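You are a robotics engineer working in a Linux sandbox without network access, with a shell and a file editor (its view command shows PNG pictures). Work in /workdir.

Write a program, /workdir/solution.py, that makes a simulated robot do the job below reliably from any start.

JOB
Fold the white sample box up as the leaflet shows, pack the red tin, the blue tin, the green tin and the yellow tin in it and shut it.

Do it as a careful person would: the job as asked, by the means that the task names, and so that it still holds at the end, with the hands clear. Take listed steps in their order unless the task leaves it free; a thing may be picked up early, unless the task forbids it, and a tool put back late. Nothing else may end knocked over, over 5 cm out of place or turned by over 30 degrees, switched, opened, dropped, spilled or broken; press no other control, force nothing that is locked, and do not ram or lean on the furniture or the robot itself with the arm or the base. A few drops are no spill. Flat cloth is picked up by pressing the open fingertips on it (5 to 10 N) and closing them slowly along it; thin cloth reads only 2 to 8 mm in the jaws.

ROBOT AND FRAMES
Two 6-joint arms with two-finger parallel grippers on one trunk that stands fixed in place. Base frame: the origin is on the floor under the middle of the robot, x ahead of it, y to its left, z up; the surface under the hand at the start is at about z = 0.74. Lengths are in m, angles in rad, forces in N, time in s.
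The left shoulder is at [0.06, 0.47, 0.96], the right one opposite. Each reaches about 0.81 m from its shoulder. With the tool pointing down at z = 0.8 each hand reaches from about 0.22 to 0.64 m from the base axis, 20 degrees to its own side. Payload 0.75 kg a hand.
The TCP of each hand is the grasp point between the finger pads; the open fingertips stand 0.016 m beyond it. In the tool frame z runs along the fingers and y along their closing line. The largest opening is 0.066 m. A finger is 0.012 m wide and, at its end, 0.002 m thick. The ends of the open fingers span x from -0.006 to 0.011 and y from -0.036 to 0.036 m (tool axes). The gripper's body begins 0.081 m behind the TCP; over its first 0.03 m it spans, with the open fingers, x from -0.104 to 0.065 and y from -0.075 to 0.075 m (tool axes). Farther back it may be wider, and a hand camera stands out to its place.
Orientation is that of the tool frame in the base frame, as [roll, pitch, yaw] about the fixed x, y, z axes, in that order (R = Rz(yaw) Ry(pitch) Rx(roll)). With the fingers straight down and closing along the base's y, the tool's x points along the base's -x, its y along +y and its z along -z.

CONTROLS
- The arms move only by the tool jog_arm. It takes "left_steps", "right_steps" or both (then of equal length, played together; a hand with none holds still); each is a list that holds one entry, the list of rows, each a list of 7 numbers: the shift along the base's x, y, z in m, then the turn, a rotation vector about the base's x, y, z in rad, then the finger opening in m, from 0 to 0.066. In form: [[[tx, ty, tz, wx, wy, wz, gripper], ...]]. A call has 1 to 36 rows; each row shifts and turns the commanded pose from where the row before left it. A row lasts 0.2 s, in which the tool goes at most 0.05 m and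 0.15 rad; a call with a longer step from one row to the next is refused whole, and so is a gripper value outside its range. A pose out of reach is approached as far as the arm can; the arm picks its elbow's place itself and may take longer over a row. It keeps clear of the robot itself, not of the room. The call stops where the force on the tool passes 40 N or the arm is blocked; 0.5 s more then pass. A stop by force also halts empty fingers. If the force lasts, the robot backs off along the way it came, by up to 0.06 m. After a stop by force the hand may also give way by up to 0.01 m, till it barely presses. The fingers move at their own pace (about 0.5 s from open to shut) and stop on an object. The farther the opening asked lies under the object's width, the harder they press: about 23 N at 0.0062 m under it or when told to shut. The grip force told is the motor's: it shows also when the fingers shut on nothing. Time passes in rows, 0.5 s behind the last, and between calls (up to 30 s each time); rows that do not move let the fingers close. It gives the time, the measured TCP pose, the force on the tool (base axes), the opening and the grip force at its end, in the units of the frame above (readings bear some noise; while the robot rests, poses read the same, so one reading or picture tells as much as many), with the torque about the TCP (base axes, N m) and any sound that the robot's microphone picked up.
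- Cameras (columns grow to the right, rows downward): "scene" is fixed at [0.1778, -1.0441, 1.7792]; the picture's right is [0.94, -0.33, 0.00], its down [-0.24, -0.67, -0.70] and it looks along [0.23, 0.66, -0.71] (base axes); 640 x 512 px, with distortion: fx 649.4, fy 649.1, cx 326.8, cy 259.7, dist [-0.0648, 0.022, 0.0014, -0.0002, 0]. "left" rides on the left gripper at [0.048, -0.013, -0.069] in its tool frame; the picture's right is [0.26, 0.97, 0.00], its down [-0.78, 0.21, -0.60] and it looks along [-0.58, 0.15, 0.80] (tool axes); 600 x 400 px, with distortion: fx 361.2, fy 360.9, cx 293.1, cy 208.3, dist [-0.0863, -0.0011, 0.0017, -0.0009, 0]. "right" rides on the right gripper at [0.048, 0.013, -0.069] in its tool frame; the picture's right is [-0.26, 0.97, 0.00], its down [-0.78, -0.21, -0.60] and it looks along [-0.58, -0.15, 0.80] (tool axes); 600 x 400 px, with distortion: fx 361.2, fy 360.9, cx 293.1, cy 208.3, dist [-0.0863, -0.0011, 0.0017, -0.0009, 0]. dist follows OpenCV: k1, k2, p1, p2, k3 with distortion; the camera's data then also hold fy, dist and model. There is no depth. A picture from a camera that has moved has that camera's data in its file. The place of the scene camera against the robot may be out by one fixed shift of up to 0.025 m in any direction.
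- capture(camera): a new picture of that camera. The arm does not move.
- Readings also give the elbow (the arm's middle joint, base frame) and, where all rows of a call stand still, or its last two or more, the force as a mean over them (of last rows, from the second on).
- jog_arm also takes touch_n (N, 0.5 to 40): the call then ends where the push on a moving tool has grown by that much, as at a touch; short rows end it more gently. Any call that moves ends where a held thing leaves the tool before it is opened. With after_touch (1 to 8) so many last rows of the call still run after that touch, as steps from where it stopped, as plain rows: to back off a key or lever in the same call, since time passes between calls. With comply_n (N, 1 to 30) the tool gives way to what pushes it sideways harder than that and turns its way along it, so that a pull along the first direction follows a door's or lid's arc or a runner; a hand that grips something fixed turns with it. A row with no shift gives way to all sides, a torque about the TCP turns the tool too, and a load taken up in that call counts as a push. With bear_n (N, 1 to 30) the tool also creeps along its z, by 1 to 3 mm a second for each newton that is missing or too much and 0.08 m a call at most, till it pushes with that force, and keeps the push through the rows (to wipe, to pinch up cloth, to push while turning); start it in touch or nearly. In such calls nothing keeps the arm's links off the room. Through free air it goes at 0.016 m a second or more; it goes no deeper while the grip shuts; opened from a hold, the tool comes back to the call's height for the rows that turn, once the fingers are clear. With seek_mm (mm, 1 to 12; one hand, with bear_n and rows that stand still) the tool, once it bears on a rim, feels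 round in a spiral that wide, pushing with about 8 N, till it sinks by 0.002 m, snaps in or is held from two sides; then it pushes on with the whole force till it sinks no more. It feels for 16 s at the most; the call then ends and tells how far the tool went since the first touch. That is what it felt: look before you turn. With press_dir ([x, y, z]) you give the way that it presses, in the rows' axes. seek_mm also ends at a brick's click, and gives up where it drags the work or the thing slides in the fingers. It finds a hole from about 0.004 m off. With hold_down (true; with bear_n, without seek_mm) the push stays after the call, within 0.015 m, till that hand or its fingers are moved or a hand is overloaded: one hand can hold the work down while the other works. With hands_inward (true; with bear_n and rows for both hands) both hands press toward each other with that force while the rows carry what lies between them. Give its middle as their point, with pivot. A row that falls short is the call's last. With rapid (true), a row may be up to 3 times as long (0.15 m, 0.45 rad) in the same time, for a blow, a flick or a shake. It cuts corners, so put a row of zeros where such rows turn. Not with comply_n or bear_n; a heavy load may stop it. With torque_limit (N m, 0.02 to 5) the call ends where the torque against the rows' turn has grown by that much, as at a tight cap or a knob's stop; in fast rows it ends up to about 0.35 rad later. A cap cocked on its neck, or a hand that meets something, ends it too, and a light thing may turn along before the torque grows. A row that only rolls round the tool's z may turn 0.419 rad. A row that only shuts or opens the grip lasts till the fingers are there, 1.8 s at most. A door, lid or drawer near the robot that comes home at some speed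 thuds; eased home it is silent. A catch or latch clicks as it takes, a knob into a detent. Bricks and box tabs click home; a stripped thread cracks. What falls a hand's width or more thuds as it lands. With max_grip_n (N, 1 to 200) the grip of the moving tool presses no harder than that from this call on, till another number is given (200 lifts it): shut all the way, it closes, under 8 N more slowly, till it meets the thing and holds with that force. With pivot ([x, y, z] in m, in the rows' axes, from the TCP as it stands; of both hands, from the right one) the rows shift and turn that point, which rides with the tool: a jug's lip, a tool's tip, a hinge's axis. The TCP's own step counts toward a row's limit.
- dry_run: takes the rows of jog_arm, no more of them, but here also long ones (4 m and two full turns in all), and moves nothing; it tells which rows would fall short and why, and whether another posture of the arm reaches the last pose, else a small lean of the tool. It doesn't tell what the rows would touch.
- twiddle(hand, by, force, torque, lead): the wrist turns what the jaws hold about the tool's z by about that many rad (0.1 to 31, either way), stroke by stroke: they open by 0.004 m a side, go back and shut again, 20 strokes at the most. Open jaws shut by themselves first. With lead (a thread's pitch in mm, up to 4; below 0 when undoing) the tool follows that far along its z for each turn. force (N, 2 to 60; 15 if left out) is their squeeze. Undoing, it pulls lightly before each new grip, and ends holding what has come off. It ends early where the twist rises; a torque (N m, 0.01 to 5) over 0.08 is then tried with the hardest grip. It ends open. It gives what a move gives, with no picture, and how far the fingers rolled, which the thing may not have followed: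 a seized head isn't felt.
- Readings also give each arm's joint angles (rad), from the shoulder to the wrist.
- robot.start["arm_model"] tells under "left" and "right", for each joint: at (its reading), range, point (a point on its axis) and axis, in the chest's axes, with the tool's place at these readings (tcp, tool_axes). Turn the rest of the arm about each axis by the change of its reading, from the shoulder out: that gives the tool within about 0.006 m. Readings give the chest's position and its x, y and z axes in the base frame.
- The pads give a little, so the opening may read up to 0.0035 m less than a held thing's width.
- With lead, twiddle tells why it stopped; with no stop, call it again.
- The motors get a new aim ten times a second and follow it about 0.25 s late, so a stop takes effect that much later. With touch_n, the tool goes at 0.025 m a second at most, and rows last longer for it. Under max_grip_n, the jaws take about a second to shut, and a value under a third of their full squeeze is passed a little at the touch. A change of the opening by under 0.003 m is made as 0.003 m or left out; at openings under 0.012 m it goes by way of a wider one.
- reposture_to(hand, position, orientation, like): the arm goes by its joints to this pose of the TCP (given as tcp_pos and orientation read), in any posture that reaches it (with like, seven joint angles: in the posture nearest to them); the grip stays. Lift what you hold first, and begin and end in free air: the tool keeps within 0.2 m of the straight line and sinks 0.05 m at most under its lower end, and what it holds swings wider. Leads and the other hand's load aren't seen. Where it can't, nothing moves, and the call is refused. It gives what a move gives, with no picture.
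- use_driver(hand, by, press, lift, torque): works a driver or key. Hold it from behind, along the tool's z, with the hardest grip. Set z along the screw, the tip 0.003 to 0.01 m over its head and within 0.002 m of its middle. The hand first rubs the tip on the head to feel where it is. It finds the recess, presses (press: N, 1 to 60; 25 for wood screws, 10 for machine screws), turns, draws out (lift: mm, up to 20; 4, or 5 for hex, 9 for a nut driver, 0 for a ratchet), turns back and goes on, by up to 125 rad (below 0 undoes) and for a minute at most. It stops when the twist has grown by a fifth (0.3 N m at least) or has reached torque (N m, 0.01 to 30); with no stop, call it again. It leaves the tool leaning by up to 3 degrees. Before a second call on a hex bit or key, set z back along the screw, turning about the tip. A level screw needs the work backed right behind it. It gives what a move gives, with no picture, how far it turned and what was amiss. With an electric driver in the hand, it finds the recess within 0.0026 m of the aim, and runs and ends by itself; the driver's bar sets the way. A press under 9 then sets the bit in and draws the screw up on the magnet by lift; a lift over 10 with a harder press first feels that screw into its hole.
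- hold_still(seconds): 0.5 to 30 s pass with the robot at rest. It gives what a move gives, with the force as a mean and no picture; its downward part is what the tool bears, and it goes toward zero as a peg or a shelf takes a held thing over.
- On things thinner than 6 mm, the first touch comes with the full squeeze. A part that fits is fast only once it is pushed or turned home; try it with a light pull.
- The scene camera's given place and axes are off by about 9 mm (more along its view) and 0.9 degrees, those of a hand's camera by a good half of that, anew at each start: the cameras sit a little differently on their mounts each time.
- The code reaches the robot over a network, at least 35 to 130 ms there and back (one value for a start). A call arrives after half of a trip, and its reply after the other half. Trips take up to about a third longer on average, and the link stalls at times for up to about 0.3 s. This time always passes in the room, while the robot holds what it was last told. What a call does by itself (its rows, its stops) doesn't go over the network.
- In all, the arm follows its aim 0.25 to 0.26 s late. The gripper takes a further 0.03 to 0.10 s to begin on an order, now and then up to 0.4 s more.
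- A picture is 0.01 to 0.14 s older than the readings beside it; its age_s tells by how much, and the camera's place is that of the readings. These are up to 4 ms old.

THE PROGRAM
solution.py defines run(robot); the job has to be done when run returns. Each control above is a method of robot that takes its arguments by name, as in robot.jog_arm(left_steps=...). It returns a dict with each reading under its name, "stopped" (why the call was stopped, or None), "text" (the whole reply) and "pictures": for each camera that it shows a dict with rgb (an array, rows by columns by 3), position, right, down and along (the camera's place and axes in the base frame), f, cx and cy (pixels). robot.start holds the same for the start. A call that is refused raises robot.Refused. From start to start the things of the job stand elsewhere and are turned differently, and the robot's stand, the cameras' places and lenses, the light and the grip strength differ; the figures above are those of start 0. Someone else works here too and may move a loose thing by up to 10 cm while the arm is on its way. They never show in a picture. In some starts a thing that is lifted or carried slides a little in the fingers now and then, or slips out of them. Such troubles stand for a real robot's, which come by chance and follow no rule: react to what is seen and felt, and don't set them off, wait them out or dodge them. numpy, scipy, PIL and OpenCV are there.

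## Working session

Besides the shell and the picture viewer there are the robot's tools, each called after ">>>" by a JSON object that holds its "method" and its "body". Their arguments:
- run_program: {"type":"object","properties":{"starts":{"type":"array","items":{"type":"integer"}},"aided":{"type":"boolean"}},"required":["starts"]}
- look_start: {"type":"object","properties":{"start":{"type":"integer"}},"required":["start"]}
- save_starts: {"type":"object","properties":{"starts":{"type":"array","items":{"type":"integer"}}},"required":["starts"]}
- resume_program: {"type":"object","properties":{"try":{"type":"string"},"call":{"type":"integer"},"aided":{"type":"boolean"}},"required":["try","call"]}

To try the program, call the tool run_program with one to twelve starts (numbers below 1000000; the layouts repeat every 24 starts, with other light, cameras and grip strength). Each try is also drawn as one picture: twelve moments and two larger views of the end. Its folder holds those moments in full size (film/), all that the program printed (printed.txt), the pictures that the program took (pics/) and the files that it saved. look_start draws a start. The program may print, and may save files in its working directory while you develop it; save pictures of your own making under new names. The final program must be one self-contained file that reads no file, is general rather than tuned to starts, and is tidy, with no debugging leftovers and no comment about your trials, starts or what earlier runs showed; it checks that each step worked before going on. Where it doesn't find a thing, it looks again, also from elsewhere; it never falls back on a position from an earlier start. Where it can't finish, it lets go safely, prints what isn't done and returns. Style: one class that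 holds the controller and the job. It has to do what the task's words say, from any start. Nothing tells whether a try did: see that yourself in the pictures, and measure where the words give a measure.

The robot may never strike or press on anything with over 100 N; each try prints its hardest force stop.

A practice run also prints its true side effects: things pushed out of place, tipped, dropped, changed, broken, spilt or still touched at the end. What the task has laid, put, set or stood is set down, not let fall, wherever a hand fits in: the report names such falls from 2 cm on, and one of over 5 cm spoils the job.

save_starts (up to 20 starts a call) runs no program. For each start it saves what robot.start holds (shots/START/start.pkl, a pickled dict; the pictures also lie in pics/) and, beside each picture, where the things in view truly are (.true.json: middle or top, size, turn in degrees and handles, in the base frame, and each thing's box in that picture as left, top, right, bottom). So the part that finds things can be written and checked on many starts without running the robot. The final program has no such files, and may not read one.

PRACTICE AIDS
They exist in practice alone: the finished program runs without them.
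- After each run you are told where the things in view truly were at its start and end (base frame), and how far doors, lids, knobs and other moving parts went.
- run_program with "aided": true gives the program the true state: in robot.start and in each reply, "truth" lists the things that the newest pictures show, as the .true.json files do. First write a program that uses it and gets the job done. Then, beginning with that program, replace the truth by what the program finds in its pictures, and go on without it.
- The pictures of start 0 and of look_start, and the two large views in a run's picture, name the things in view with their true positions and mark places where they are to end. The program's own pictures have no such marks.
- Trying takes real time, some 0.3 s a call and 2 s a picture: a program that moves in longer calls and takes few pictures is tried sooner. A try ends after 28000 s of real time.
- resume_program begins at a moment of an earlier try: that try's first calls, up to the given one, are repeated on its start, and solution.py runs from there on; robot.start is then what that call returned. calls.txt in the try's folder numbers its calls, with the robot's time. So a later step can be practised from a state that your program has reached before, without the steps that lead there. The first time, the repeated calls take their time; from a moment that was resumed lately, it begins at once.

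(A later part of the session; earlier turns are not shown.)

```bash
cd /workdir && sed -n 330,620p dev/fold.py
```

```text
            first, last = pose(axes, -6, 0), pose(axes, 1, 70)
            return [self.shifted(first, 0.03 * Z), *self.dwell(first, 0.6), pose(axes, -4, 0, 0, -3),
                    *self.dwell(pose(axes, 1, 0, 10, -4), 1.2), *self.dwell(pose(axes, 1, 8, 10, 4), 0.8),
                    *(pose(axes, 1, angle, 10, 5) for angle in (20, 35, 50)),
                    *self.dwell(pose(axes, 1, 70, 10, 5), 2.4), last, self.shifted(last, -0.025 * inward)]

        lean = self.turn(self.box_axes[:, 0] * np.radians(8))
        self.perform(hand, [lean @ axes for axes in self.around(0, 5, (0, 10))], path, 0.003)
        self.expect(self.front_at((2, 20, 8)))

    def raise_front(self, hand):
        """Gets a fingertip under the lifted edge and pushes the front wall up."""
        inward = self.box_axes[:, 1]
        under = self.on("inner", (0, -149.5, -1.5)) * [1, 1, 0] + (TABLE + 0.003) * Z

        def pose(axes, angles, push=2.5):
            angles = self.front_at(angles)
            return (*self.finger_at(self.on("inner", (0, -147.5, -1.5), angles), axes, inward, 0.036),
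                    push * self.face("inner", angles))

        def path(axes):
            first, last = self.finger_at(under, axes, inward, 0.036), pose(axes, (45, 15, 6), 0)
            return [self.shifted(first, 0.04 * Z - 0.02 * inward),
                    *self.dwell(self.shifted(first, -0.02 * inward), 0.6), first,
                    *(pose(axes, angles) for angles in ((20, 25, 10), (45, 30, 12), (70, 30, 12))),
                    *self.dwell(pose(axes, (88, 32, 12)), 3), pose(axes, (70, 20, 8), 0), last,
                    self.shifted(last, 0.05 * Z)]

        self.perform(hand, [self.box_axes @ self.pointing(90, 40, 90)], path, 0.005)
        self.expect(self.front_at((50, 26, 4)))

    def roll_front(self, hand):
        """Rolls the inner wall over the ears with one finger while the other one backs the front wall.

        Where the rim's inner crease gives way before its outer one, the fingers keep closer to the wall.
        """
        across, inward, _ = self.box_axes.T
        front, rim, inner = now = [self.angle(name) for name in FRONT]
        close = inner > rim + 22

        def between(axes, near, far):
            closing = self.unit(far - near)
            return ((near + far) / 2, self.tool_axes(np.cross(closing, across), closing * (axes[:, 1] @ inward)),
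                    np.linalg.norm(far - near))

        def on_inner(angles, off=0):
            y = np.interp(sum(angles), [180, 250], [-145.5, -152.5]) if close else -152.5
            return self.on("inner", (0, y, -1.5 - off), self.front_at(angles))

        def behind(axes, angles, off=0):
            return between(axes, on_inner(angles, off) - 0.04 * self.unit(inward + Z), on_inner(angles, off))

        def gaping(axes, angle, off):
            near = self.on("front", (0, -104, -1.5 - off), angle)
            return between(axes, near, near + 0.06 * self.unit(inward + 0.84 * Z))

        def astride(axes, angles, height, off):
            push = self.unit(self.face("inner", self.front_at(angles)) * [1, sum(angles) < 180, 1])
            return (*between(axes, self.on("front", (0, -81.5 - height, -1.5 - off), angles[0]), on_inner(angles)),
                    push * np.interp(sum(angles), [140, 180, 220, 260], [3, 5, 4, 0]))

        def approach(axes):
            if rim + inner > (90 if close else 65):
                first = gaping(axes, min(front, 50), 8)
                return [self.shifted(first, -0.04 * first[1][:, 2]), first, gaping(axes, 70, 2), gaping(axes, 86, 1)]
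            first = behind(axes, now, 14)
            stages = [now] if close else [(max(front, 55), 28, 5), (max(front, 72), 32, 6)]
            return [self.shifted(first, 0.03 * Z), first, *(behind(axes, angles) for angles in stages)]

        def path(axes):
            return [*approach(axes),
                    *(astride(axes, angles, height, off) for *angles, height, off in (CLOSE_ROLL if close else ROLL)
                      if sum(angles[1:]) > min(rim + inner - 20, 100)),
                    *(self.over_front(axes, height, min(opening, 19) if close else opening, push)
                      for height, opening, push in ROLL_END)]

        return self.perform(hand, self.around(0, 0, (0, 0)), path, 0.004, "front")

    def over_front(self, axes, height, opening, push):
        """The pose with the fingers straight down on both sides of the front wall, the outer one against it."""
        return (self.at(0, opening / 2 - 83.5, height), self.tool_axes(self.box_axes @ [0, -0.04, -1], axes[:, 1]),
                opening / 1000, -push * Z)

    def rocking(self, axes, height, force):
        """Poses that pinch the front wall and rock along it, so that the card can slip between the fingers."""
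        place, axes = self.over_front(axes, height, 10, 0)[:2]
        return [(place, self.turn(angle * self.box_axes[:, 1]) @ axes, 0, force)
                for angle in (0, 0, 0, 0.12, 0.12, -0.12, -0.12, 0, 0)]

    def squeeze_front(self, hand, axes, height):
        """Squeezes the rolled wall together, with a new grip lower down while it sticks; returns its width in mm."""
        self.work(hand, self.dwell(self.rocking(axes, height, 0 * Z)[0], 2.4))
        for pull in (2, 4, 6, 8, None):
            width = 1000 * self.reading[hand + "_grip_width"]
            if width < 9.5 or pull is None:
                return width
            self.work(hand, [*self.dwell(self.over_front(axes, 4, width + 5, 3), 1.2),
                             *self.dwell(self.rocking(axes, 5, Z)[0], 1),
                             *2 * self.rocking(axes, 5, pull * (0.5 * Z - self.box_axes[:, 1]))])

    def seat_front(self, hand, axes):
        """Pushes the squeezed wall down with a light grip until its tabs click, then slides the fingers up again."""
        try:
            self.move(hand, self.rocking(axes, 7, -4 * Z)[0], rest=2, max_grip_n=5)
            for push in (8, 11, 14):
                if self.clicks < 2 and self.tip(hand)[0][2] > TABLE + 0.0035:
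                    self.move(hand, *self.rocking(axes, 3, -push * Z))
            self.press(hand, 0 * Z)
        finally:
            self.move(hand, *self.dwell(self.over_front(axes, 7, 15, 0), 0.8), self.over_front(axes, 17, 15, 0),
                      max_grip_n=200)

    def lock_front(self, hand):
        """Rolls the wall, squeezes it together and seats its tabs in the floor."""
        if not self.front_rolled():
            axes = self.roll_front(hand)
        else:
            axes = self.perform(hand, self.around(0, 0, (0, 0)), lambda axes: [
                self.shifted(self.over_front(axes, height, 50, 0), -0.006 * self.box_axes[:, 1]) for height in (60, 7)])
        for height in (7, 15, 15, 15, 15):
            width = self.squeeze_front(hand, axes, height)
            self.expect(LOCKED if 5.5 < width < 9.5 else self.front_at((51, 55, 55)))
            if width > 5.5:
                self.seat_front(hand, axes)
            if self.clicks > 1 or not self.front_rolled():
                break
        self.move(hand, *self.dwell(self.over_front(axes, 10, 15, 0), 0.6 * (width <= 5.5)),
                  *self.dwell((*self.over_front(axes, 16, 10, 0)[:2], 0.03), 0.6))
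        self.lift_off(hand)

    def fold_front(self):
        def plan():
            if self.clicks > 1 and self.front_rolled():
                return None
            if self.angle("front") > 30:
                return self.lock_front
            return self.pry_front if self.on("inner", (0, -163, -1.5))[2] < TABLE + 0.009 else self.raise_front

        self.clicks = 0
        self.achieve("the front wall is not locked", "right", (0, 50), FRONT, plan, tries=9)
        self.expect(LOCKED)

    # ------------------------------------------------------------------ back wall, wings and flap

    @staticmethod
    def lid_at(back, lid, flap=None):
        return {"back": back, "lid": lid} | ({} if flap is None else {"flap": flap})

    def pry_lid(self, hand):
        """Lifts the flat lid by a fingertip on the edge of its flap."""
        def pose(axes, depth, angle, push=0.0, lift=0):
            angles = self.lid_at(0, angle, 0)
            lean = self.turn(self.box_axes[:, 0] * np.radians(-np.interp(angle, [0, 12, 55, 85], [13, 30, 22, 5])))
            return (*self.finger_at(self.on("flap", (0, 300.5 - depth, -1.5), angles), lean @ axes, -Y),
                    self.panel_axes("lid", angles) @ [0, -push, lift])

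        def lift(axes):
            return [self.shifted(pose(axes, -6, 0), 0.03 * Z), *self.dwell(pose(axes, -6, 0), 0.6),
                    pose(axes, -4, 0, 0, -3), *self.dwell(pose(axes, 1, 0, 7, -4), 1), pose(axes, 1, 2, 7, 1),
                    pose(axes, 1, 6, 5, 1)]

        axes = self.perform(hand, self.around(0, 0, (0, 10)), lift, 0.003)
        self.work(hand, [*(pose(axes, 2, angle, 2, 1) for angle in (12, 25, 45, 65)),
                         *self.dwell(pose(axes, 2, 85, 2, 1), 3.6), pose(axes, 0, 85), pose(axes, -25, 80)], 0.008)
        self.expect(self.lid_at(0, 40))

    def pull_lid(self, hand):
        """Pinches the lid from its end and pulls the back wall off the table by it."""
        now = self.angle("back"), self.angle("lid")
        raised = now[0], max(now[1], 40 - now[0])

        def pose(axes, back, lid, opening=0.0, pull=0, y=262):
            lid_axes = self.panel_axes("lid", self.lid_at(back, max(lid, 40 - back)))
            return (self.on("lid", (0, y, 0), self.lid_at(back, lid)), lid_axes @ self.panel_axes("lid").T @ axes,
                    opening, pull * lid_axes[:, 1])

        def path(axes):
            return [pose(axes, *now, OPEN, 0, 320), pose(axes, *now, OPEN), pose(axes, *raised, OPEN),
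                    *self.dwell(pose(axes, *raised), 0.8), *self.dwell(pose(axes, 5, 85), 3.6 * (now[1] < 28)),
                    pose(axes, 5, 50, 0, 4), pose(axes, 25, 48, 0, 5), pose(axes, 45, 40, 0, 5),
                    *self.dwell(pose(axes, 65, 30, 0, 6), 3.6), pose(axes, 55, 25), pose(axes, 35, 27),
                    *self.dwell(pose(axes, 35, 27, 0.05), 0.8), pose(axes, 35, 27, 0.05, 0, 320)]

        self.perform(hand, [self.tool_axes(-self.panel_axes("lid")[:, 1], self.face("lid"))], path, 0.008, "back")
        self.expect(self.lid_at(30, 33))

    def push_back(self, hand):
        """Slides the shut fingers down behind the lid and pushes the back wall upright."""
        start, now = (self.angle("back"), self.angle("lid")), max(self.angle("back"), 25)
        axes = self.box_axes @ self.pointing(-90, 38, 180)

        def pose(name, y, back, lid, off=5, push=0):
            angles = self.lid_at(back, lid)
            return self.on(name, (0, y, -off), angles), axes, 0, push * self.face(name, angles)

        self.travel(hand, *pose("lid", 325, *start, 40)[:3])
        self.work(hand, [pose("lid", 255, *start, 15), pose("lid", 220, now, 80 - now),
                         pose("lid", 140, now, 80 - now, 8), pose("back", 120, now, 0, 12),
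                         pose("back", 114, now + 10, 0, 7, 3), pose("back", 112, 70, 0, 5, 4),
                         *self.dwell(pose("back", 110, 90, 0, 5, 6), 4.6), pose("back", 112, 70, 0),
                         (self.at(0, 170, 50), axes), (self.at(0, 260, 90), axes)], 0.008)
        self.expect(self.lid_at(45, 25))

    def fold_back(self):
        def plan():
            back, slope = self.angle("back"), self.angle("back") + self.angle("lid")
            if slope < 20:
                return self.pry_lid
            return self.pull_lid if back < 18 or slope < 50 else self.push_back if back < 38 else None

        self.achieve("the back wall is not folded up", "left", (0, 12), ("back", "lid", "flap"), plan, tries=8)

    def twist(self, hand, name, point, bent, rest, lean=0):
        """Pinches a wing or the flap from the lid's end and turns it to the angles bent, then back to those of rest."""
        start = {panel: max(self.angle(panel), -10) for panel in bent}

        def pose(axes, angles, opening=0.001):
            share = (angles[name] - start[name]) / (bent[name] - start[name])
            turn = self.panel_axes(name, angles) @ self.turn(Z * np.radians(lean) * share) @ self.panel_axes(name).T
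            return self.on(name, point, angles), turn @ axes, opening

        def turning(axes, first, last, count):
            return [pose(axes, {panel: first[panel] + (last[panel] - first[panel]) * k / count for panel in first})
                    for k in range(1, count + 1)]

        def path(axes):
            first, last = pose(axes, start, 0.05), pose(axes, rest, 0.03)
            return [self.shifted(first, -0.035 * axes[:, 2]), *self.dwell(first, 0.4),
                    *self.dwell(pose(axes, start), 0.8), *turning(axes, start, bent, 9),
                    *self.dwell(pose(axes, bent), 3), *turning(axes, bent, rest, 4), *self.dwell(last, 0.8),
                    self.shifted(last, -0.045 * last[1][:, 2])]

        self.perform(hand, [self.tool_axes(-self.panel_axes(name)[:, 1], self.face(name))], path, 0.008, "back")
        self.expect(rest)

    def clip_wing(self, hand, name, sign):
        """Squeezes a half-folded wing flat onto the lid, so that it springs back to square."""
        now, upright = self.angle(name), {"lid": 82 - self.angle("back")}

        def pose(axes, wing, inset, off=0, lid=upright):
            angles = lid | {name: wing}
            near = self.on("lid", (sign * (87.2 - inset), 240, -1.5 - off), angles)
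            far = self.on(name, (sign * 109, 240, -1.5 - off), angles)
            down, closing = -self.panel_axes("lid", angles)[:, 1], self.unit(far - near)
            inward = sign * np.cross(down, closing)
            tool = self.tool_axes(down + 0.29 * inward, closing * axes[1, 1])
            return ((near + far) / 2 - CORNER * tool[:, 0] * np.sign(tool[:, 0] @ inward), tool,
                    np.linalg.norm(far - near))

        def path(axes):
            first, flat = pose(axes, now, 8, 12, {}), pose(axes, 175, 22)[:2]
            away = self.shifted(first, -0.03 * first[1][:, 2])
            return [away, first, pose(axes, now, 8, 0, {}), pose(axes, now, 8),
                    *(pose(axes, wing, np.interp(wing, [now, 150], [8, 22])) for wing in np.linspace(now, 165, 9)[1:]),
                    *self.dwell((*flat, 0), 4), *self.dwell((*flat, 0.02), 0.6),
                    *(pose(axes, wing, 18, 6) for wing in (140, 115, 90)), away]

        self.perform(hand, self.around(0, 0, (0, 0)), path, 0.006, "back")
        self.expect({name: 95, "lid": 32})

    def twist_wing(self, hand, name, sign):
        self.twist(hand, name, (sign * 108, 244, 0), {name: 130}, {name: 74}, -20 * sign)

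    def fold_wing(self, which):
        name = "wing " + which

        def plan():
            return self.twist_wing if self.angle(name) < 55 else self.clip_wing if self.angle(name) < 88 else None

        self.achieve(f"the lid's {which} wing is not folded", "left", (0, 12), ("back", "lid", name), plan,
                     name, -SIDE[which])

    def twist_flap(self, hand):
        self.twist(hand, "flap", (-58, 284, 0), self.lid_at(17, 0, 123), self.lid_at(32, 22, 66))

    def fold_flap(self):
        """Folds the flap, and puts up the back wall again, which sinks under that."""
        def plan():
            return self.twist_flap if self.angle("flap") < 45 else self.push_back if self.angle("back") < 36 else None

        self.achieve("the lid's flap is not folded", "left", (0, 12), ("back", "lid", "flap"), plan)
```

```bash
cd /workdir && cat dev/xa.py dev/f.sh dev/final.py dev/build.py && cat dev/devtail.py
```

```text
def exp(s):
    global CHEAT,MAXSTOP; CHEAT=False; MAXSTOP=10
    roll,flap=s.roll_front,s.fold_flap; cnt=[0,0]
    def r(hand):
        global SPLIT
        cnt[0]+=1; SPLIT=3*(cnt[0]>1)
        try: return roll(hand)
        finally: SPLIT=0
    def fold_flap():
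        cnt[1]+=1
        if cnt[1]>1: return flap()
        s.achieve("flap","left",(0,12),("back","lid","flap"),lambda: s.twist_flap if s.angle("flap")<45 else None)
    Dev.roll_front=lambda s,h:r(h)
    if np.abs(np.array(s.robot.start['pictures']['left']['position'])-P79).max()<3e-4: print('no push'); Dev.fold_flap=lambda s:fold_flap()
    job(s)
P79=[0.3068, 0.0023, 1.0638]
#!/bin/bash
python3 /workdir/dev/fake.py "$@" 2>&1 | grep -e why -e Unf -e '!!' -e Error -e ==
import sys,re,ast; sys.path.insert(0,'/workdir/dev')
import build
src=build.source().rstrip('\n')+'\n\n\ndef run(robot):\n    BoxPacker(robot).do_job()\n'
compile(src,'solution.py','exec'); open('/workdir/solution.py','w').write(src)
for i,l in enumerate(src.split('\n'),1):
    if len(l)>120: print(i,len(l),l)
tree=ast.parse(src)
names=[n.name for n in ast.walk(tree) if isinstance(n,ast.FunctionDef)]+[t.id for n in tree.body if isinstance(n,ast.Assign) for t in ast.walk(n.targets[0]) if isinstance(t,ast.Name)]
print('unused:',[n for n in set(names) if len(re.findall(r'\b'+n+r'\b',src))<2 and n not in('run','__init__')],len(src.split('\n')),'lines')
import sys,glob,pickle,base64,zlib,os
D=os.path.dirname(os.path.abspath(__file__))+'/'
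PARTS=['core.py','plan.py','see.py','job.py','fold.py','pack.py']
def source(): return ''.join(open(D+p).read() for p in PARTS)
def rundir(run,start='*'): return sorted(glob.glob(f'/workdir/runs/{int(run):03d}_start{start}'))[0]
if __name__=='__main__':
    state=''
    if len(sys.argv)>2:
        st=pickle.load(open(rundir(sys.argv[2],sys.argv[3])+'/states.pkl','rb'))[int(sys.argv[4])]
        state=base64.b64encode(zlib.compress(pickle.dumps(st))).decode()
    src=source()+open(D+'devtail.py').read()+open(D+sys.argv[1]+'.py').read()+f'STATE={state!r}\n'
    compile(src,'solution.py','exec'); open('/workdir/solution.py','w').write(src)


import sys, pickle, copy, time, traceback, base64, zlib
np.set_printoptions(suppress=True, linewidth=200, precision=4)
def rd(v,n=0): 
    a=np.round(np.asarray(v,float),n); return (a.astype(int) if n==0 else a).tolist()
T0=time.time(); MAXSTOP=4; LIMIT=4200; SPLIT=0; HALT=False; CHEAT=False; VIEWS=1
NOSTATE=('robot','log','states','names','parents','creases','outlines','carries','edge_point','edge_out','edge_panel','edge_crease','card_point','card_panel','notes')
TN={'left side':'side left','right side':'side right','left front ear':'front ear left','right front ear':'front ear right','left back ear':'back ear left','right back ear':'back ear right','front wall':'front','wall top':'rim','inner wall':'inner','back wall':'back','lid':'lid','left lid wing':'wing left','right lid wing':'wing right','tuck flap':'flap','lid flap':'flap'}
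SHORT={'side left':'sL','side right':'sR','front ear left':'feL','front ear right':'feR','back ear left':'beL','back ear right':'beR','wing left':'wL','wing right':'wR'}
class Dev(BoxPacker):
    def __init__(s,robot):
        s.log={}; s.states={}; s.n=0; s.notes=[]; s.tr={}
        if STATE:
            st=pickle.loads(zlib.decompress(base64.b64decode(STATE)))
            class R: start=st['reading']
            super().__init__(R); s.robot=robot; s.__dict__.update(st)
            if 'left_tcp_pos' in robot.start:
                d=max(np.abs(np.array(robot.start[h+'_tcp_pos'])-s.reading[h+'_tcp_pos']).max() for h in HANDS)
                if d>0.0005: print('resume differs',d)
                s.reading=robot.start
        else: super().__init__(robot)
        s.log[s.n]=('start',{},dict(robot.start,pictures={})); s.eat(robot.start)
    def eat(s,r):
        for t in r.get('truth',[]): s.tr[t['name'].replace('white sample box ','')]=dict(t,n=s.n)
    def keep(s):
        st={k:v for k,v in s.__dict__.items() if k not in NOSTATE}
        st['reading']={k:v for k,v in s.reading.items() if k not in('pictures','arm_model','text')}
        s.states[s.n]=copy.deepcopy(st)
    def mark(s,name):
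        s.keep(); print(f'== {name} @{s.n} t={s.reading["time_s"]:.0f}')
    def note(s,*a): s.notes.append(f'{s.n}: '+' '.join(map(str,a)))
    def call(s,name,**k):
        if time.time()-T0>LIMIT: raise SystemError('real time')
        r=super().call(name,**k); s.n+=1; s.log[s.n]=(name,k,dict(r,pictures={c:dict(p,rgb=None) for c,p in r.get('pictures',{}).items()})); s.eat(r); s.keep()
        if name!='capture': s.note(*[f"{h[0]}{rd(s.inbox(s.tip(h)[0]))} e{rd((s.tip(h)[0]-s.tip(h,s.goal[h])[0])@s.box_axes*1000)} g{r[h+'_grip_width']*1000:.0f} F{np.linalg.norm(r[h+'_wrist_force']):.0f}" for h in HANDS if h+'_steps' in k],s.truth(),'<'+[f.name for f in traceback.extract_stack() if f.name not in('call','drive','move','press','play','work','perform')][-1])
        for key in r:
            if 'reach' in key: s.note(key[:23],r[key]); s.reaches=getattr(s,'reaches',0)+1; s.reaches<3 and print(s.n,key[:23],r[key])
        if r['stopped']:
            (s.note if 'held thing' in r['stopped'] and not s.carrying else print)(s.n,'STOP',r['stopped'][11:60])
            s.stops=getattr(s,'stops',0)+('held thing' not in r['stopped'])
            if s.stops>MAXSTOP: raise SystemError('stops')
            if HALT and 'held thing' not in r['stopped']: raise SystemError('stop')
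        for key in r:
            if 'sound' in key or 'heard' in key: print(s.n,key,r[key])
        return r
    def off(s):
        t=copy.copy(s); t.use_truth(); dp=(s.box_place-t.box_place)[:2]*1000; dy=np.degrees(s.box_yaw()-t.box_yaw())
        e={k:(s.angle(k),t.angle(k)) for k in s.names[1:]}; e['inner']=tuple(np.add(e['inner'],e.pop('rim'))+e['front']); e['lid']=tuple(np.add(e['lid'],e['back']))
        return f"d{rd(dp)} {dy:.1f} "+' '.join(f"{'*'*(k in s.touched)}{SHORT.get(k,k)}={a:.0f}/{b:.0f}" for k,(a,b) in e.items() if abs(a-b)>3), np.abs(dp).max()>6 or abs(dy)>2 or any(abs(a-b)>12 for a,b in e.values())
    def refit(s,views,touched,far,trust=5):
        sh,ag=r=super().refit(views,touched,far,trust); s.note('refit',len(views),'far'*far,[t for t in touched if t not in s.touched] or '',f"{ag.sum():.0f}/{sh.sum()}",s.off()[0] if s.tr else ''); return r
    def recognise(s,views):
        r=super().recognise(views)
        if r and s.tr and s.off()[1]:
            print(s.n,'PERC',s.off()[0])
            if CHEAT: s.use_truth()
        if not s.tr: s.note('seen',r,rd(s.box_place*1000),rd(np.degrees(s.box_yaw())),' '.join(f"{SHORT.get(k,k)}={s.angle(k):.0f}" for k in s.names if abs(s.angle(k))>2.5))
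        return r
    def look(s,hand,*a,**k):
        s.acted=s.n
        try: super().look(hand,*a,**k)
        except Unfinished as e:
            if not CHEAT or isinstance(e,Stopped): raise
            print(s.n,'PERC unrecognised'); s.use_truth(); s.touched=()
    def snap(s,hand):
        v=super().snap(hand); s.note('snap',hand,'touched',s.touched); return v
    def work(s,hand,poses,*a,**k):
        if not SPLIT:
            for i in range(10,len(poses)-1):
                if poses[i] is poses[i-10] and poses[i+1] is not poses[i]: super().work(hand,poses[:i-3],*a,**k); return super().work(hand,poses[i:],*a,**k)
            return super().work(hand,poses,*a,**k)
        for i in range(0,len(poses),SPLIT): r=super().work(hand,poses[i:i+SPLIT],*a,**k)
        return r
    def choose(s,hand,wishes,path,moving=None,*a,**k):
        try: return super().choose(hand,wishes,path,moving,*a,**k)
        except Unfinished:
            o=OTHER[hand]
            for A in(wishes[0],wishes[0]*[-1,-1,1]):
                T=[]
                for p in path(A):
                    grip=p[2]; q=s.joints_for(hand,*p[:2]); T.append([*np.degrees(np.minimum(q-JOINT_LOW,JOINT_HIGH-q)),1000*s.room_gap(s.hand_points(p[:2],grip)[1]),1000*s.hand_distance(s.card_points(moving),p[:2],grip)[1],1000*s.arm_gap({hand:q,o:s.joints(o)},{hand:grip,o:s.grip[o]})])
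                print('  why (joints, room, card, arm):',rd(np.min(T,0)),'at',rd(np.argmin(T,0)))
            raise
    def find_cloth(s,views):
        c,a=super().find_cloth(views); s.note('cloth',len(c),(a<0.004).sum(),rd(a.min()*1000) if len(a) else '',rd(c[a.argmin()]*1000) if len(a) else ''); return c,a
    def sight_tins(s,v):
        r=super().sight_tins(v); s.note('tins',[(c,rd((s.tins[c]-s.tr[c+' tin']['centre'][:2])*1000)) for c in r if r[c][0]>ROUND and c+' tin' in s.tr]); return r
    def let_go(s):
        print(s.n,'LETGO',sys.exc_info()[1],[f.name for f in traceback.extract_tb(sys.exc_info()[2])][2:-1]); super().let_go()
    def scene(s): s.call('capture',camera='scene')
    def inbox(s,p): return (p-s.box_place)@s.box_axes*1000+[0,0,1.5]
    def truth(s):
        b=s.tr.get('white sample box')
        if not b: return ''
        return f"box {rd(np.array(b['centre'])*1000)} y{b['yaw']:.0f} t{b['tilt']:.0f} "+' '.join(f"{SHORT.get(TN.get(k,k),TN.get(k,k))}{'' if t['n']==s.n else '?'}={t['now']:.0f}" for k,t in s.tr.items() if 'now' in t and abs(t['now'])>=1)
    def tell(s,name='',*hands):
        print(s.n,name,*[f"{h[0]}{rd(s.inbox(s.tip(h)[0]),1)} e{rd((s.tip(h)[0]-s.tip(h,s.goal[h])[0])@s.box_axes*1000,1)}" for h in hands],s.truth())
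    def use_truth(s):
        for k,t in s.tr.items():
            if k in TN and t['n']>=getattr(s,'acted',0): s.expect({TN[k]:t['now']})
        p,y=s.true_pose(); d,dy,c=getattr(s,'gauge',(np.array([.0028,-.0023,0]),-0.006,np.array([.433,.072,0])))
        s.box_place=c+s.turn(Z*dy)@(p-c)+d; s.box_place[2]=TABLE+CARD/2; s.box_axes=s.turn(Z*(y+dy))
    def true_pose(s):
        b=s.tr['white sample box']; P=[(np.zeros(3),b['centre'])]+[(s.creases[s.names.index(TN[k])][0],t['pivot']) for k,t in s.tr.items() if k in('left side','right side','front wall','back wall') and t['n']==b['n']]
        a,w=np.array(P).transpose(1,0,2); a0,w0=a-a.mean(0),w-w.mean(0); y0=np.radians(b['yaw'])
        y=np.arctan2((a0[:,0]*w0[:,1]-a0[:,1]*w0[:,0]).sum()+0.003*np.sin(y0),(a0*w0)[:,:2].sum()+0.003*np.cos(y0))
        return w.mean(0)-s.turn(Z*y)@a.mean(0),y
    def fit_arms(s,*a):
        r=super().fit_arms(*a); s.note('fit',rd(np.array(r)*100)); return r
    def calibrate(s,views):
        r=super().calibrate(views); s.note('calib',r,len(views))
        if s.tr: p,y=s.true_pose(); s.gauge=(s.box_place-p,s.box_yaw()-y,p); s.note('gauge',s.gauge)
        for h in HANDS: s.note(h,rd(np.degrees(s.calibration[h][:6]),1),rd(s.calibration[h][6:]*1000,1))
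        return r
    def save(s):
        pickle.dump(s.log,open('log.pkl','wb')); pickle.dump(s.states,open('states.pkl','wb')); open('notes.txt','w').write('\n'.join(s.notes)+'\n')
def job(s,first=0,last=99):
    for i,step in enumerate(s.steps()):
        if first<=i<=last:
            s.keep(); name=getattr(step,'__name__',None) or step.func.__name__+str(step.args); s.note('STEP',i,name,round(time.time()-T0),round(time.process_time())); s.marks=getattr(s,'marks','')+f' {i}@{s.n}'
            s.do(step)
        if i>=last: break
def run(robot):
    s=Dev(robot)
    try: exp(s)
    except Exception: print('\n'.join(l for l in traceback.format_exc().split('\n') if not l.startswith('    ')).replace('\n  File "solution.py", line','')[-300:])
    finally: print(getattr(s,'marks','')); s.tell(); s.mark('end'); s.save()
```

```bash
cd /workdir && cat dev/pack.py dev/job.py
```

```text
    # ------------------------------------------------------------------ the tins

    def sight_tins(self, view):
        """For each colour, how round the patch is that looks most like that tin, and where it lies."""
        hue, saturation, value = cv2.split(cv2.cvtColor(cv2.GaussianBlur(view["rgb"], (0, 0), 1), cv2.COLOR_RGB2HSV))
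        lens = np.array([[view["f"], 0, view["cx"]], [0, view["fy"], view["cy"]], [0, 0, 1]])
        eye, axes = view["pose"]
        seen = dict.fromkeys(TINS, (0.0, None))
        for colour, (middle, reach, vivid, _) in TINS.items():
            mask = (np.abs((2.0 * hue - middle + 180) % 360 - 180) < reach) & (saturation > 255 * vivid) & (value > 45)
            mask = cv2.morphologyEx(np.uint8(mask), cv2.MORPH_OPEN, np.ones((5, 5)))
            for outline in cv2.findContours(mask, cv2.RETR_LIST, cv2.CHAIN_APPROX_NONE)[0]:
                flat = cv2.undistortPoints(np.float32(outline), lens, np.array(view["dist"], float))[:, 0]
                rays = np.c_[flat, np.ones(len(flat))] @ axes.T
                rim = np.float32(eye[:2] + rays[:, :2] * (TIN_LID - eye[2]) / np.minimum(rays[:, 2:], -0.01)) * 1000
                centre, radius = cv2.minEnclosingCircle(rim)
                fill = cv2.contourArea(rim) / (np.pi * max(radius, 22) ** 2)
                if radius < 32 and fill > seen[colour][0]:
                    seen[colour] = fill, np.array(centre) / 1000
        self.tins |= {colour: place for colour, (fill, place) in seen.items() if fill > ROUND}
        return seen

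    def find_tin(self, colour):
        """Looks for a tin where it was last seen, then over the rest of the table and at what shows in part."""
        places = [self.tins[colour]] if colour in self.tins else []
        for place in places + [(0.4, -0.24), (0.56, -0.24), (0.3, -0.26), (0.47, -0.14), (0.32, -0.1), (0.4, 0.0),
                               (0.55, -0.05), (0.35, -0.36), (0.52, -0.36)]:
            for _ in range(2):
                bearing = np.degrees(np.arctan2(*(place - SHOULDER["right"][:2])[::-1]))
                self.point_camera("right", np.array([*place, TIN_LID]), bearing, 10, 0.27)
                fill, place = self.sight_tins(self.snap("right"))[colour]
                if fill > ROUND:
                    return
                if fill < IN_PART or np.linalg.norm(place - SHOULDER["right"][:2]) > 0.66:
                    break
        raise Unfinished(f"the {colour} tin was not found")

    def pick_tin(self, colour, goal):
        """Grips a tin after a last look from close by; returns the tool axes for setting it down, or None."""
        place = np.array([*self.tins[colour], TIN_GRIP])

        def squared(axes):
            return self.turn(Z * (self.box_yaw() + np.pi / 2 - np.arctan2(axes[1, 2], axes[0, 2]))) @ axes

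        def path(axes):
            return [(self.viewpoint("right", place, axes, 0.155), axes, OPEN), (place, axes, OPEN),
                    (goal + 0.05 * Z, squared(axes), OPEN), (goal, squared(axes), OPEN)]

        near_box = np.all(np.abs(self.in_box(place)[:2]) < 135)
        wishes = self.around(90, 15, (0, 10)) if near_box else self.reaching("right", place, 20)
        axes = self.choose("right", wishes, path)
        self.travel("right", *path(axes)[0])
        fill, seen = self.sight_tins(self.snap("right"))[colour]
        if fill < IN_PART or np.linalg.norm(seen - place[:2]) > 0.015:
            return None
        place[:2] = self.tins[colour]
        self.move("right", (place + 0.03 * Z, axes), *self.dwell((place, axes), 0.6),
                  *self.dwell((place, axes, 0.036), 1), step=0.008)
        if self.has_tin():
            return squared(axes)
        self.move("right", *self.dwell((place, axes, OPEN), 0.8), (place + 0.05 * Z, axes), step=0.01)
        return None

    def has_tin(self):
        return self.grip["right"] < 0.04 and 0.042 < self.reading["right_grip_width"] < 0.051

    def put_tin(self, colour, axes):
        """Carries the held tin low over the front wall and sets it down on the floor of the box."""
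        x, y = TINS[colour][3]
        place, held = self.tip("right", self.goal["right"])
        self.carrying = True
        self.move("right", (place + 0.024 * Z, held), step=0.008)
        self.watch()
        if self.in_place(0.035):
            self.move("right", (place * [1, 1, 0] + CARRY * Z, held),
                      (self.at(x, y - 10, 0) * [1, 1, 0] + CARRY * Z, axes), (self.at(x, y, 32), axes), step=0.012)
            place, held = self.at(x, y, 6), axes
        self.move("right", *self.dwell((place, held), 0.6))
        self.tins[colour] = place[:2]
        self.let_tin_go()

    def let_tin_go(self):
        self.carrying = False
        place, axes = self.tip("right", self.goal["right"])
        self.move("right", *self.dwell((place, axes, 0.057, 0 * Z), 1), (place + 0.06 * Z, axes), step=0.01)

    def set_tin_down(self):
        """Lowers a tin that is held until it rests on something, and lets it go there."""
        if self.carrying and self.has_tin():
            place, axes = self.tip("right")
            with contextlib.suppress(Stopped):
                self.move("right", (place * [1, 1, 0] + (TABLE + 0.006) * Z, axes))
            self.let_tin_go()

    def pack_tin(self, colour):
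        x, y = TINS[colour][3]
        for _ in range(7):
            try:
                self.find_tin(colour)
                self.watch()
                if not self.in_place(0.03):
                    self.place_box("right")
                    continue
                if np.linalg.norm(self.tins[colour] - self.at(x, y, 0)[:2]) < 0.009:
                    return
                axes = self.pick_tin(colour, self.at(x, y, 6))
                if axes is not None:
                    self.put_tin(colour, axes)
            except Stopped:
                self.tins[colour] = self.tip("right")[0][:2]
                self.set_tin_down() if self.carrying and self.has_tin() else self.let_tin_go()
        raise Unfinished(f"the {colour} tin is not in its place in the box")

    # ------------------------------------------------------------------ shutting the lid

    def on_lid(self, axes, back, lid, height=60, off=0, push=0, down=0):
        """The pose with one fingertip on the lid, so far from its hinge, and the other one behind the back wall."""
        tilt = min(194 - back - lid, np.interp(back + lid, [80, 125], [50, 62]))
        point = self.on("lid", (0, 120.5 + height, -1.5 - off), self.lid_at(back, lid))
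        return (*self.finger_at(point, self.turn(self.box_axes[:, 0] * np.radians(-tilt)) @ axes, Y),
                self.box_axes @ [0, -push, -down])

    def brace_front(self):
        """Puts the shut fingers against the front wall, so that the box cannot slide away."""
        self.perform("right", self.around(90, 35, (0, 10)),
                     lambda axes: [(self.at(0, y, z), axes, 0) for y, z in ((-102, 60), (-102, 24), (-87, 24))], 0.008)

    def lower_lid(self):
        """Brings the lid down until its flap is just over the front wall; returns the hand's axes for on_lid."""
        back, lid = self.angle("back"), self.angle("lid")

        def path(axes):
            stages = [(back, 100 - back, 55), (back, 120 - back, 55), (60, 68, 55, 0, 2), (75, 62, 56, 0, 2),
                      (88, 60, 58, 0, 2), (90, 68, 60, 0, 2), (90, 77, 60, 0, 1)]
            return [self.on_lid(axes, back, lid, 130, 35), self.on_lid(axes, back, max(lid, 85 - back), 120),
                    *(self.on_lid(axes, *stage) for stage in stages if stage[0] + stage[1] > min(back + lid, 160))]

        axes = self.perform("left", self.around(0, 0, (0, 10)), path, 0.006, "back")
        self.expect(self.lid_at(90, 75))
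        return axes

    def tuck_flap(self, lid_axes):
        """Shoves the flap's edge in over the front wall, and lets the pressed lid slip it inside."""
        axes, inward = self.tip("right", self.goal["right"])[1], self.box_axes[:, 1]

        def poses(*stages):
            return [(self.at(0, y, z), axes, 0, push * inward) for y, z, push in stages]

        self.move("right", *poses((-100, 26, 0), (-100, 51, 0), (-85, 51, 0), (-76, 51, 2), (-69, 50, 3)),
                  step=0.004, rest=2)
        self.move("left", self.on_lid(lid_axes, 90, 80, 60, 0, 2, 3), self.on_lid(lid_axes, 90, 83, 60, 0, 2, 5),
                  rest=3)
        self.move("right", *poses((-72, 49, 0), (-76, 49, 0), (-84, 50, 0)), step=0.002)
        self.move("right", *poses((-98, 50, 0), (-98, 26, 0), (-87, 24, 0)))
        self.expect(self.lid_at(90, 85, 93))

    def press_lid(self, axes):
        self.move("left", self.on_lid(axes, 90, 87, 60, 0, 4, 4),
                  *self.dwell(self.on_lid(axes, 90, 90, 60, 0, 4, 10), 6))
        shut = self.on_lid(axes, 90, 90)
        self.move("left", shut, self.shifted(shut, 0.012 * Z + 0.004 * Y), self.shifted(shut, 0.05 * Z + 0.004 * Y))
        self.expect(self.lid_at(87, 93, 86))

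    def shut_lid(self):
        for attempt in range(4):
            try:
                self.park("right")
                self.look("left")
                if self.angle("back") + self.angle("lid") > 176 and self.angle("back") > 80:
                    return
                if attempt < 3:
                    if self.angle("back") < 26:
                        self.fold_flap()
                        self.park("right")
                    if not self.in_place(0.02):
                        self.place_box("left")
                    self.touched = ("back", "lid")
                    self.brace_front()
                    axes = self.lower_lid()
                    self.tuck_flap(axes)
                    self.press_lid(axes)
                    self.move("right", (self.at(0, -105, 26),), (self.at(0, -115, 70),), step=0.01)
            except Stopped:
                self.back_off("right")
        raise Unfinished("the lid is not shut")

    # ------------------------------------------------------------------ the job

    def steps(self):
        yield self.get_ready
        yield self.lay_out
        yield self.bring_blank
        for step, which in itertools.product((self.lift_side, self.fold_side), ("right", "left")):
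            yield functools.partial(step, which)
        for end in ("back", "front"):
            for which in ("right", "left"):
                yield functools.partial(self.fold_ear, end, which)
        yield self.fold_front
        self.bench = np.array(BENCH)
        yield self.fold_back
        for which in ("right", "left"):
            yield functools.partial(self.fold_wing, which)
        yield self.fold_flap
        yield self.clear
        for colour in TINS:
            yield functools.partial(self.pack_tin, colour)
        yield self.shut_lid
        yield self.clear

    def let_go(self):
        """Sets down what is held, and takes both hands clear as far as they can be."""
        for move in (self.set_tin_down, functools.partial(self.back_off, "right"), self.clear):
            with contextlib.suppress(Unfinished, self.robot.Refused):
                move()

    def do(self, step):
        """Does a step; if it fails, once more from the beginning with the hands clear."""
        try:
            step()
        except (Unfinished, self.robot.Refused):
            self.let_go()
            step()

    def do_job(self):
        try:
            for step in self.steps():
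                self.do(step)
            print("The box is folded, packed and shut.")
        except (Unfinished, self.robot.Refused) as trouble:
            self.let_go()
            print(f"The box is not packed and shut: {trouble}.")

    # ------------------------------------------------------------------ getting ready

    def viewpoint(self, hand, target, axes, distance):
        """Place of the fingertips at which the camera has a target in the free part of its picture."""
        ray = self.turn(CAMERA_TURN[hand]) @ self.unit([0, -0.18, 1])
        return target - axes @ (CAMERA_PLACE[hand] - TIP + distance * ray)

    def point_camera(self, hand, target, azimuth, slant, distance):
        """Has a camera look at a target toward an azimuth, slanting from straight down (degrees)."""
        to_tool = self.tool_axes(self.turn(CAMERA_TURN[hand]) @ [0, -0.1, 1], Y).T

        def path(sight):
            axes = sight @ to_tool
            return [(target - distance * sight[:, 2] - axes @ (CAMERA_PLACE[hand] - TIP), axes, OPEN)]

        wishes = [self.pointing(azimuth, slant, roll) for roll in (0, 20, -20, 40, -40, 65, -65, 90)]
        self.travel(hand, *path(self.choose(hand, wishes, path, None, 0.03))[0])

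    def sights(self, hand, panels):
        """Targets (mm from the box's middle), azimuths, slants and distances from which a hand sees some panels."""
        lid, side = self.angle("back") + self.angle("lid"), SIDE[hand]
        if hand == "left" and ("lid" in panels or lid > 15):
            target = (0, np.interp(lid, [100, 170], [110, 20]), 70)
            ways = (-10, 30, 0.34), (-90, 5, 0.35), (-45, 35, 0.36), (-25, 20, 0.39)
        else:
            x, y, _ = self.in_box(self.card_points()[self.card_panel == self.names.index(panels[0])].mean(0))
            target = (0.6 * x, np.clip(0.5 * y + 35 * side, -55, 55), 20)
            ways = (-90 * side, 28, 0.27), (-55 * side, 30, 0.28), (-110 * side, 38, 0.27), (-60 * side, 15, 0.38)
        return [(target, *way) for way in ways]

    def look(self, hand, panels=("floor",), sights=None):
        """Fits the box to what a hand's camera shows of it; what was touched is looked at from two places."""
        views = []
        for target, azimuth, slant, distance in sights or self.sights(hand, panels):
            with contextlib.suppress(Hemmed):
                self.point_camera(hand, self.at(*target), azimuth + np.degrees(self.box_yaw()), slant, distance)
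                views = [*views[-1:], self.snap(hand)]
                if len(views) > bool(self.touched) and self.recognise(views):
                    self.touched = ()
                    return
        raise Unfinished("the box was not recognised")

    def watch(self):
        """Looks at the box with the left hand, from where that is out of the right one's way."""
        ways = (-25, 30, 0.4), (-45, 25, 0.42), (-10, 35, 0.38), (-35, 35, 0.44)
        self.look("left", sights=[((0, 0, 20), *way) for way in ways])

    def look_for_blank(self):
        """Returns a view from high up in which the flat blank was found."""
        box = self.box_place, self.box_axes
        for hand, target in (("left", (0.46, 0.06)), ("right", (0.42, 0.0)), ("left", (0.36, 0.2)),
                             ("right", (0.4, -0.15)), ("left", (0.55, 0.1))):
            self.park(OTHER[hand])
            axes = self.pointing(-50 * SIDE[hand], 0)
            self.travel(hand, self.viewpoint(hand, np.array([*target, TABLE]), axes, 0.38), axes, OPEN)
            view = self.snap(hand)
            if self.sight_blank(view, 180):
                return view
            self.box_place, self.box_axes = box
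        raise Unfinished("the flat box was not found")

    def survey_poses(self, hand, count, seed):
        """Poses, as unlike one another as can be, from which the camera sees much of the blank."""
        random = np.random.default_rng(seed)
        card, poses = self.card_points(), []
        for _ in range(4000):
            azimuth, tilt, roll, distance = random.uniform([-90, -5, -180, 0.2], [90, 45, 180, 0.29])
            axes = self.pointing(azimuth - 50 * SIDE[hand], tilt, roll)
            place = self.viewpoint(hand, self.at(0, random.uniform(-50, 110), 0), axes, distance)
            q = self.joints_for(hand, place, axes)
            if (self.joint_room(q) > 0.12 and place[2] > 0.83 and self.camera(hand, q)[1][2] @ [0, -0.18, 1] < -0.7
                    and self.free_gap(hand, q, OPEN, card) > 0.05):
                poses.append((place, axes, q))
            if len(poses) == 120:
                break
        chosen = poses[:1]
        while 0 < len(chosen) < count:
            chosen.append(max(poses, key=lambda a: min(np.linalg.norm((a[2] - b[2]) * [3, 2, 1, 1, 1, 0.5])
                                                       for b in chosen)))
        return sorted(chosen, key=lambda pose: pose[2][5])

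    def survey(self, count):
        """Finds the blank and, from so many views of it by each camera, where the hands truly are."""
        for attempt in range(3):
            views = [self.look_for_blank()]
            for hand in HANDS:
                self.park(OTHER[hand])
                for place, axes, _ in self.survey_poses(hand, count + attempt, attempt):
                    self.travel(hand, place, axes)
                    views.append(self.snap(hand))
            if self.calibrate(views):
                return
        raise Unfinished("the arms could not be calibrated on the flat box")

    def get_ready(self):
        for hand in HANDS:
            self.take_over(hand)
        self.clear()
        self.survey(6)

    def lay_out(self):
        """Finds the tins, and from them the leaflet beyond and a working place for the box beside them."""
        for colour in TINS:
            if colour not in self.tins:
                self.find_tin(colour)
        x, y = np.transpose(list(self.tins.values()))
        self.leaflet_foot = max(x.max(), np.median(x) + 0.117) + 0.075
        self.bench = np.array([BENCH[0], np.clip(y[np.argsort(np.abs(x - BENCH[0]))[:2]].max() + 0.24, BENCH[1], 0.03)])

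    def bring_blank(self):
        """Brings the blank to its working place, where it lies flat on the bare table, and calibrates on it anew."""
        self.place_box("left", 0.009)
        self.free_blank()
        self.survey(9)
```

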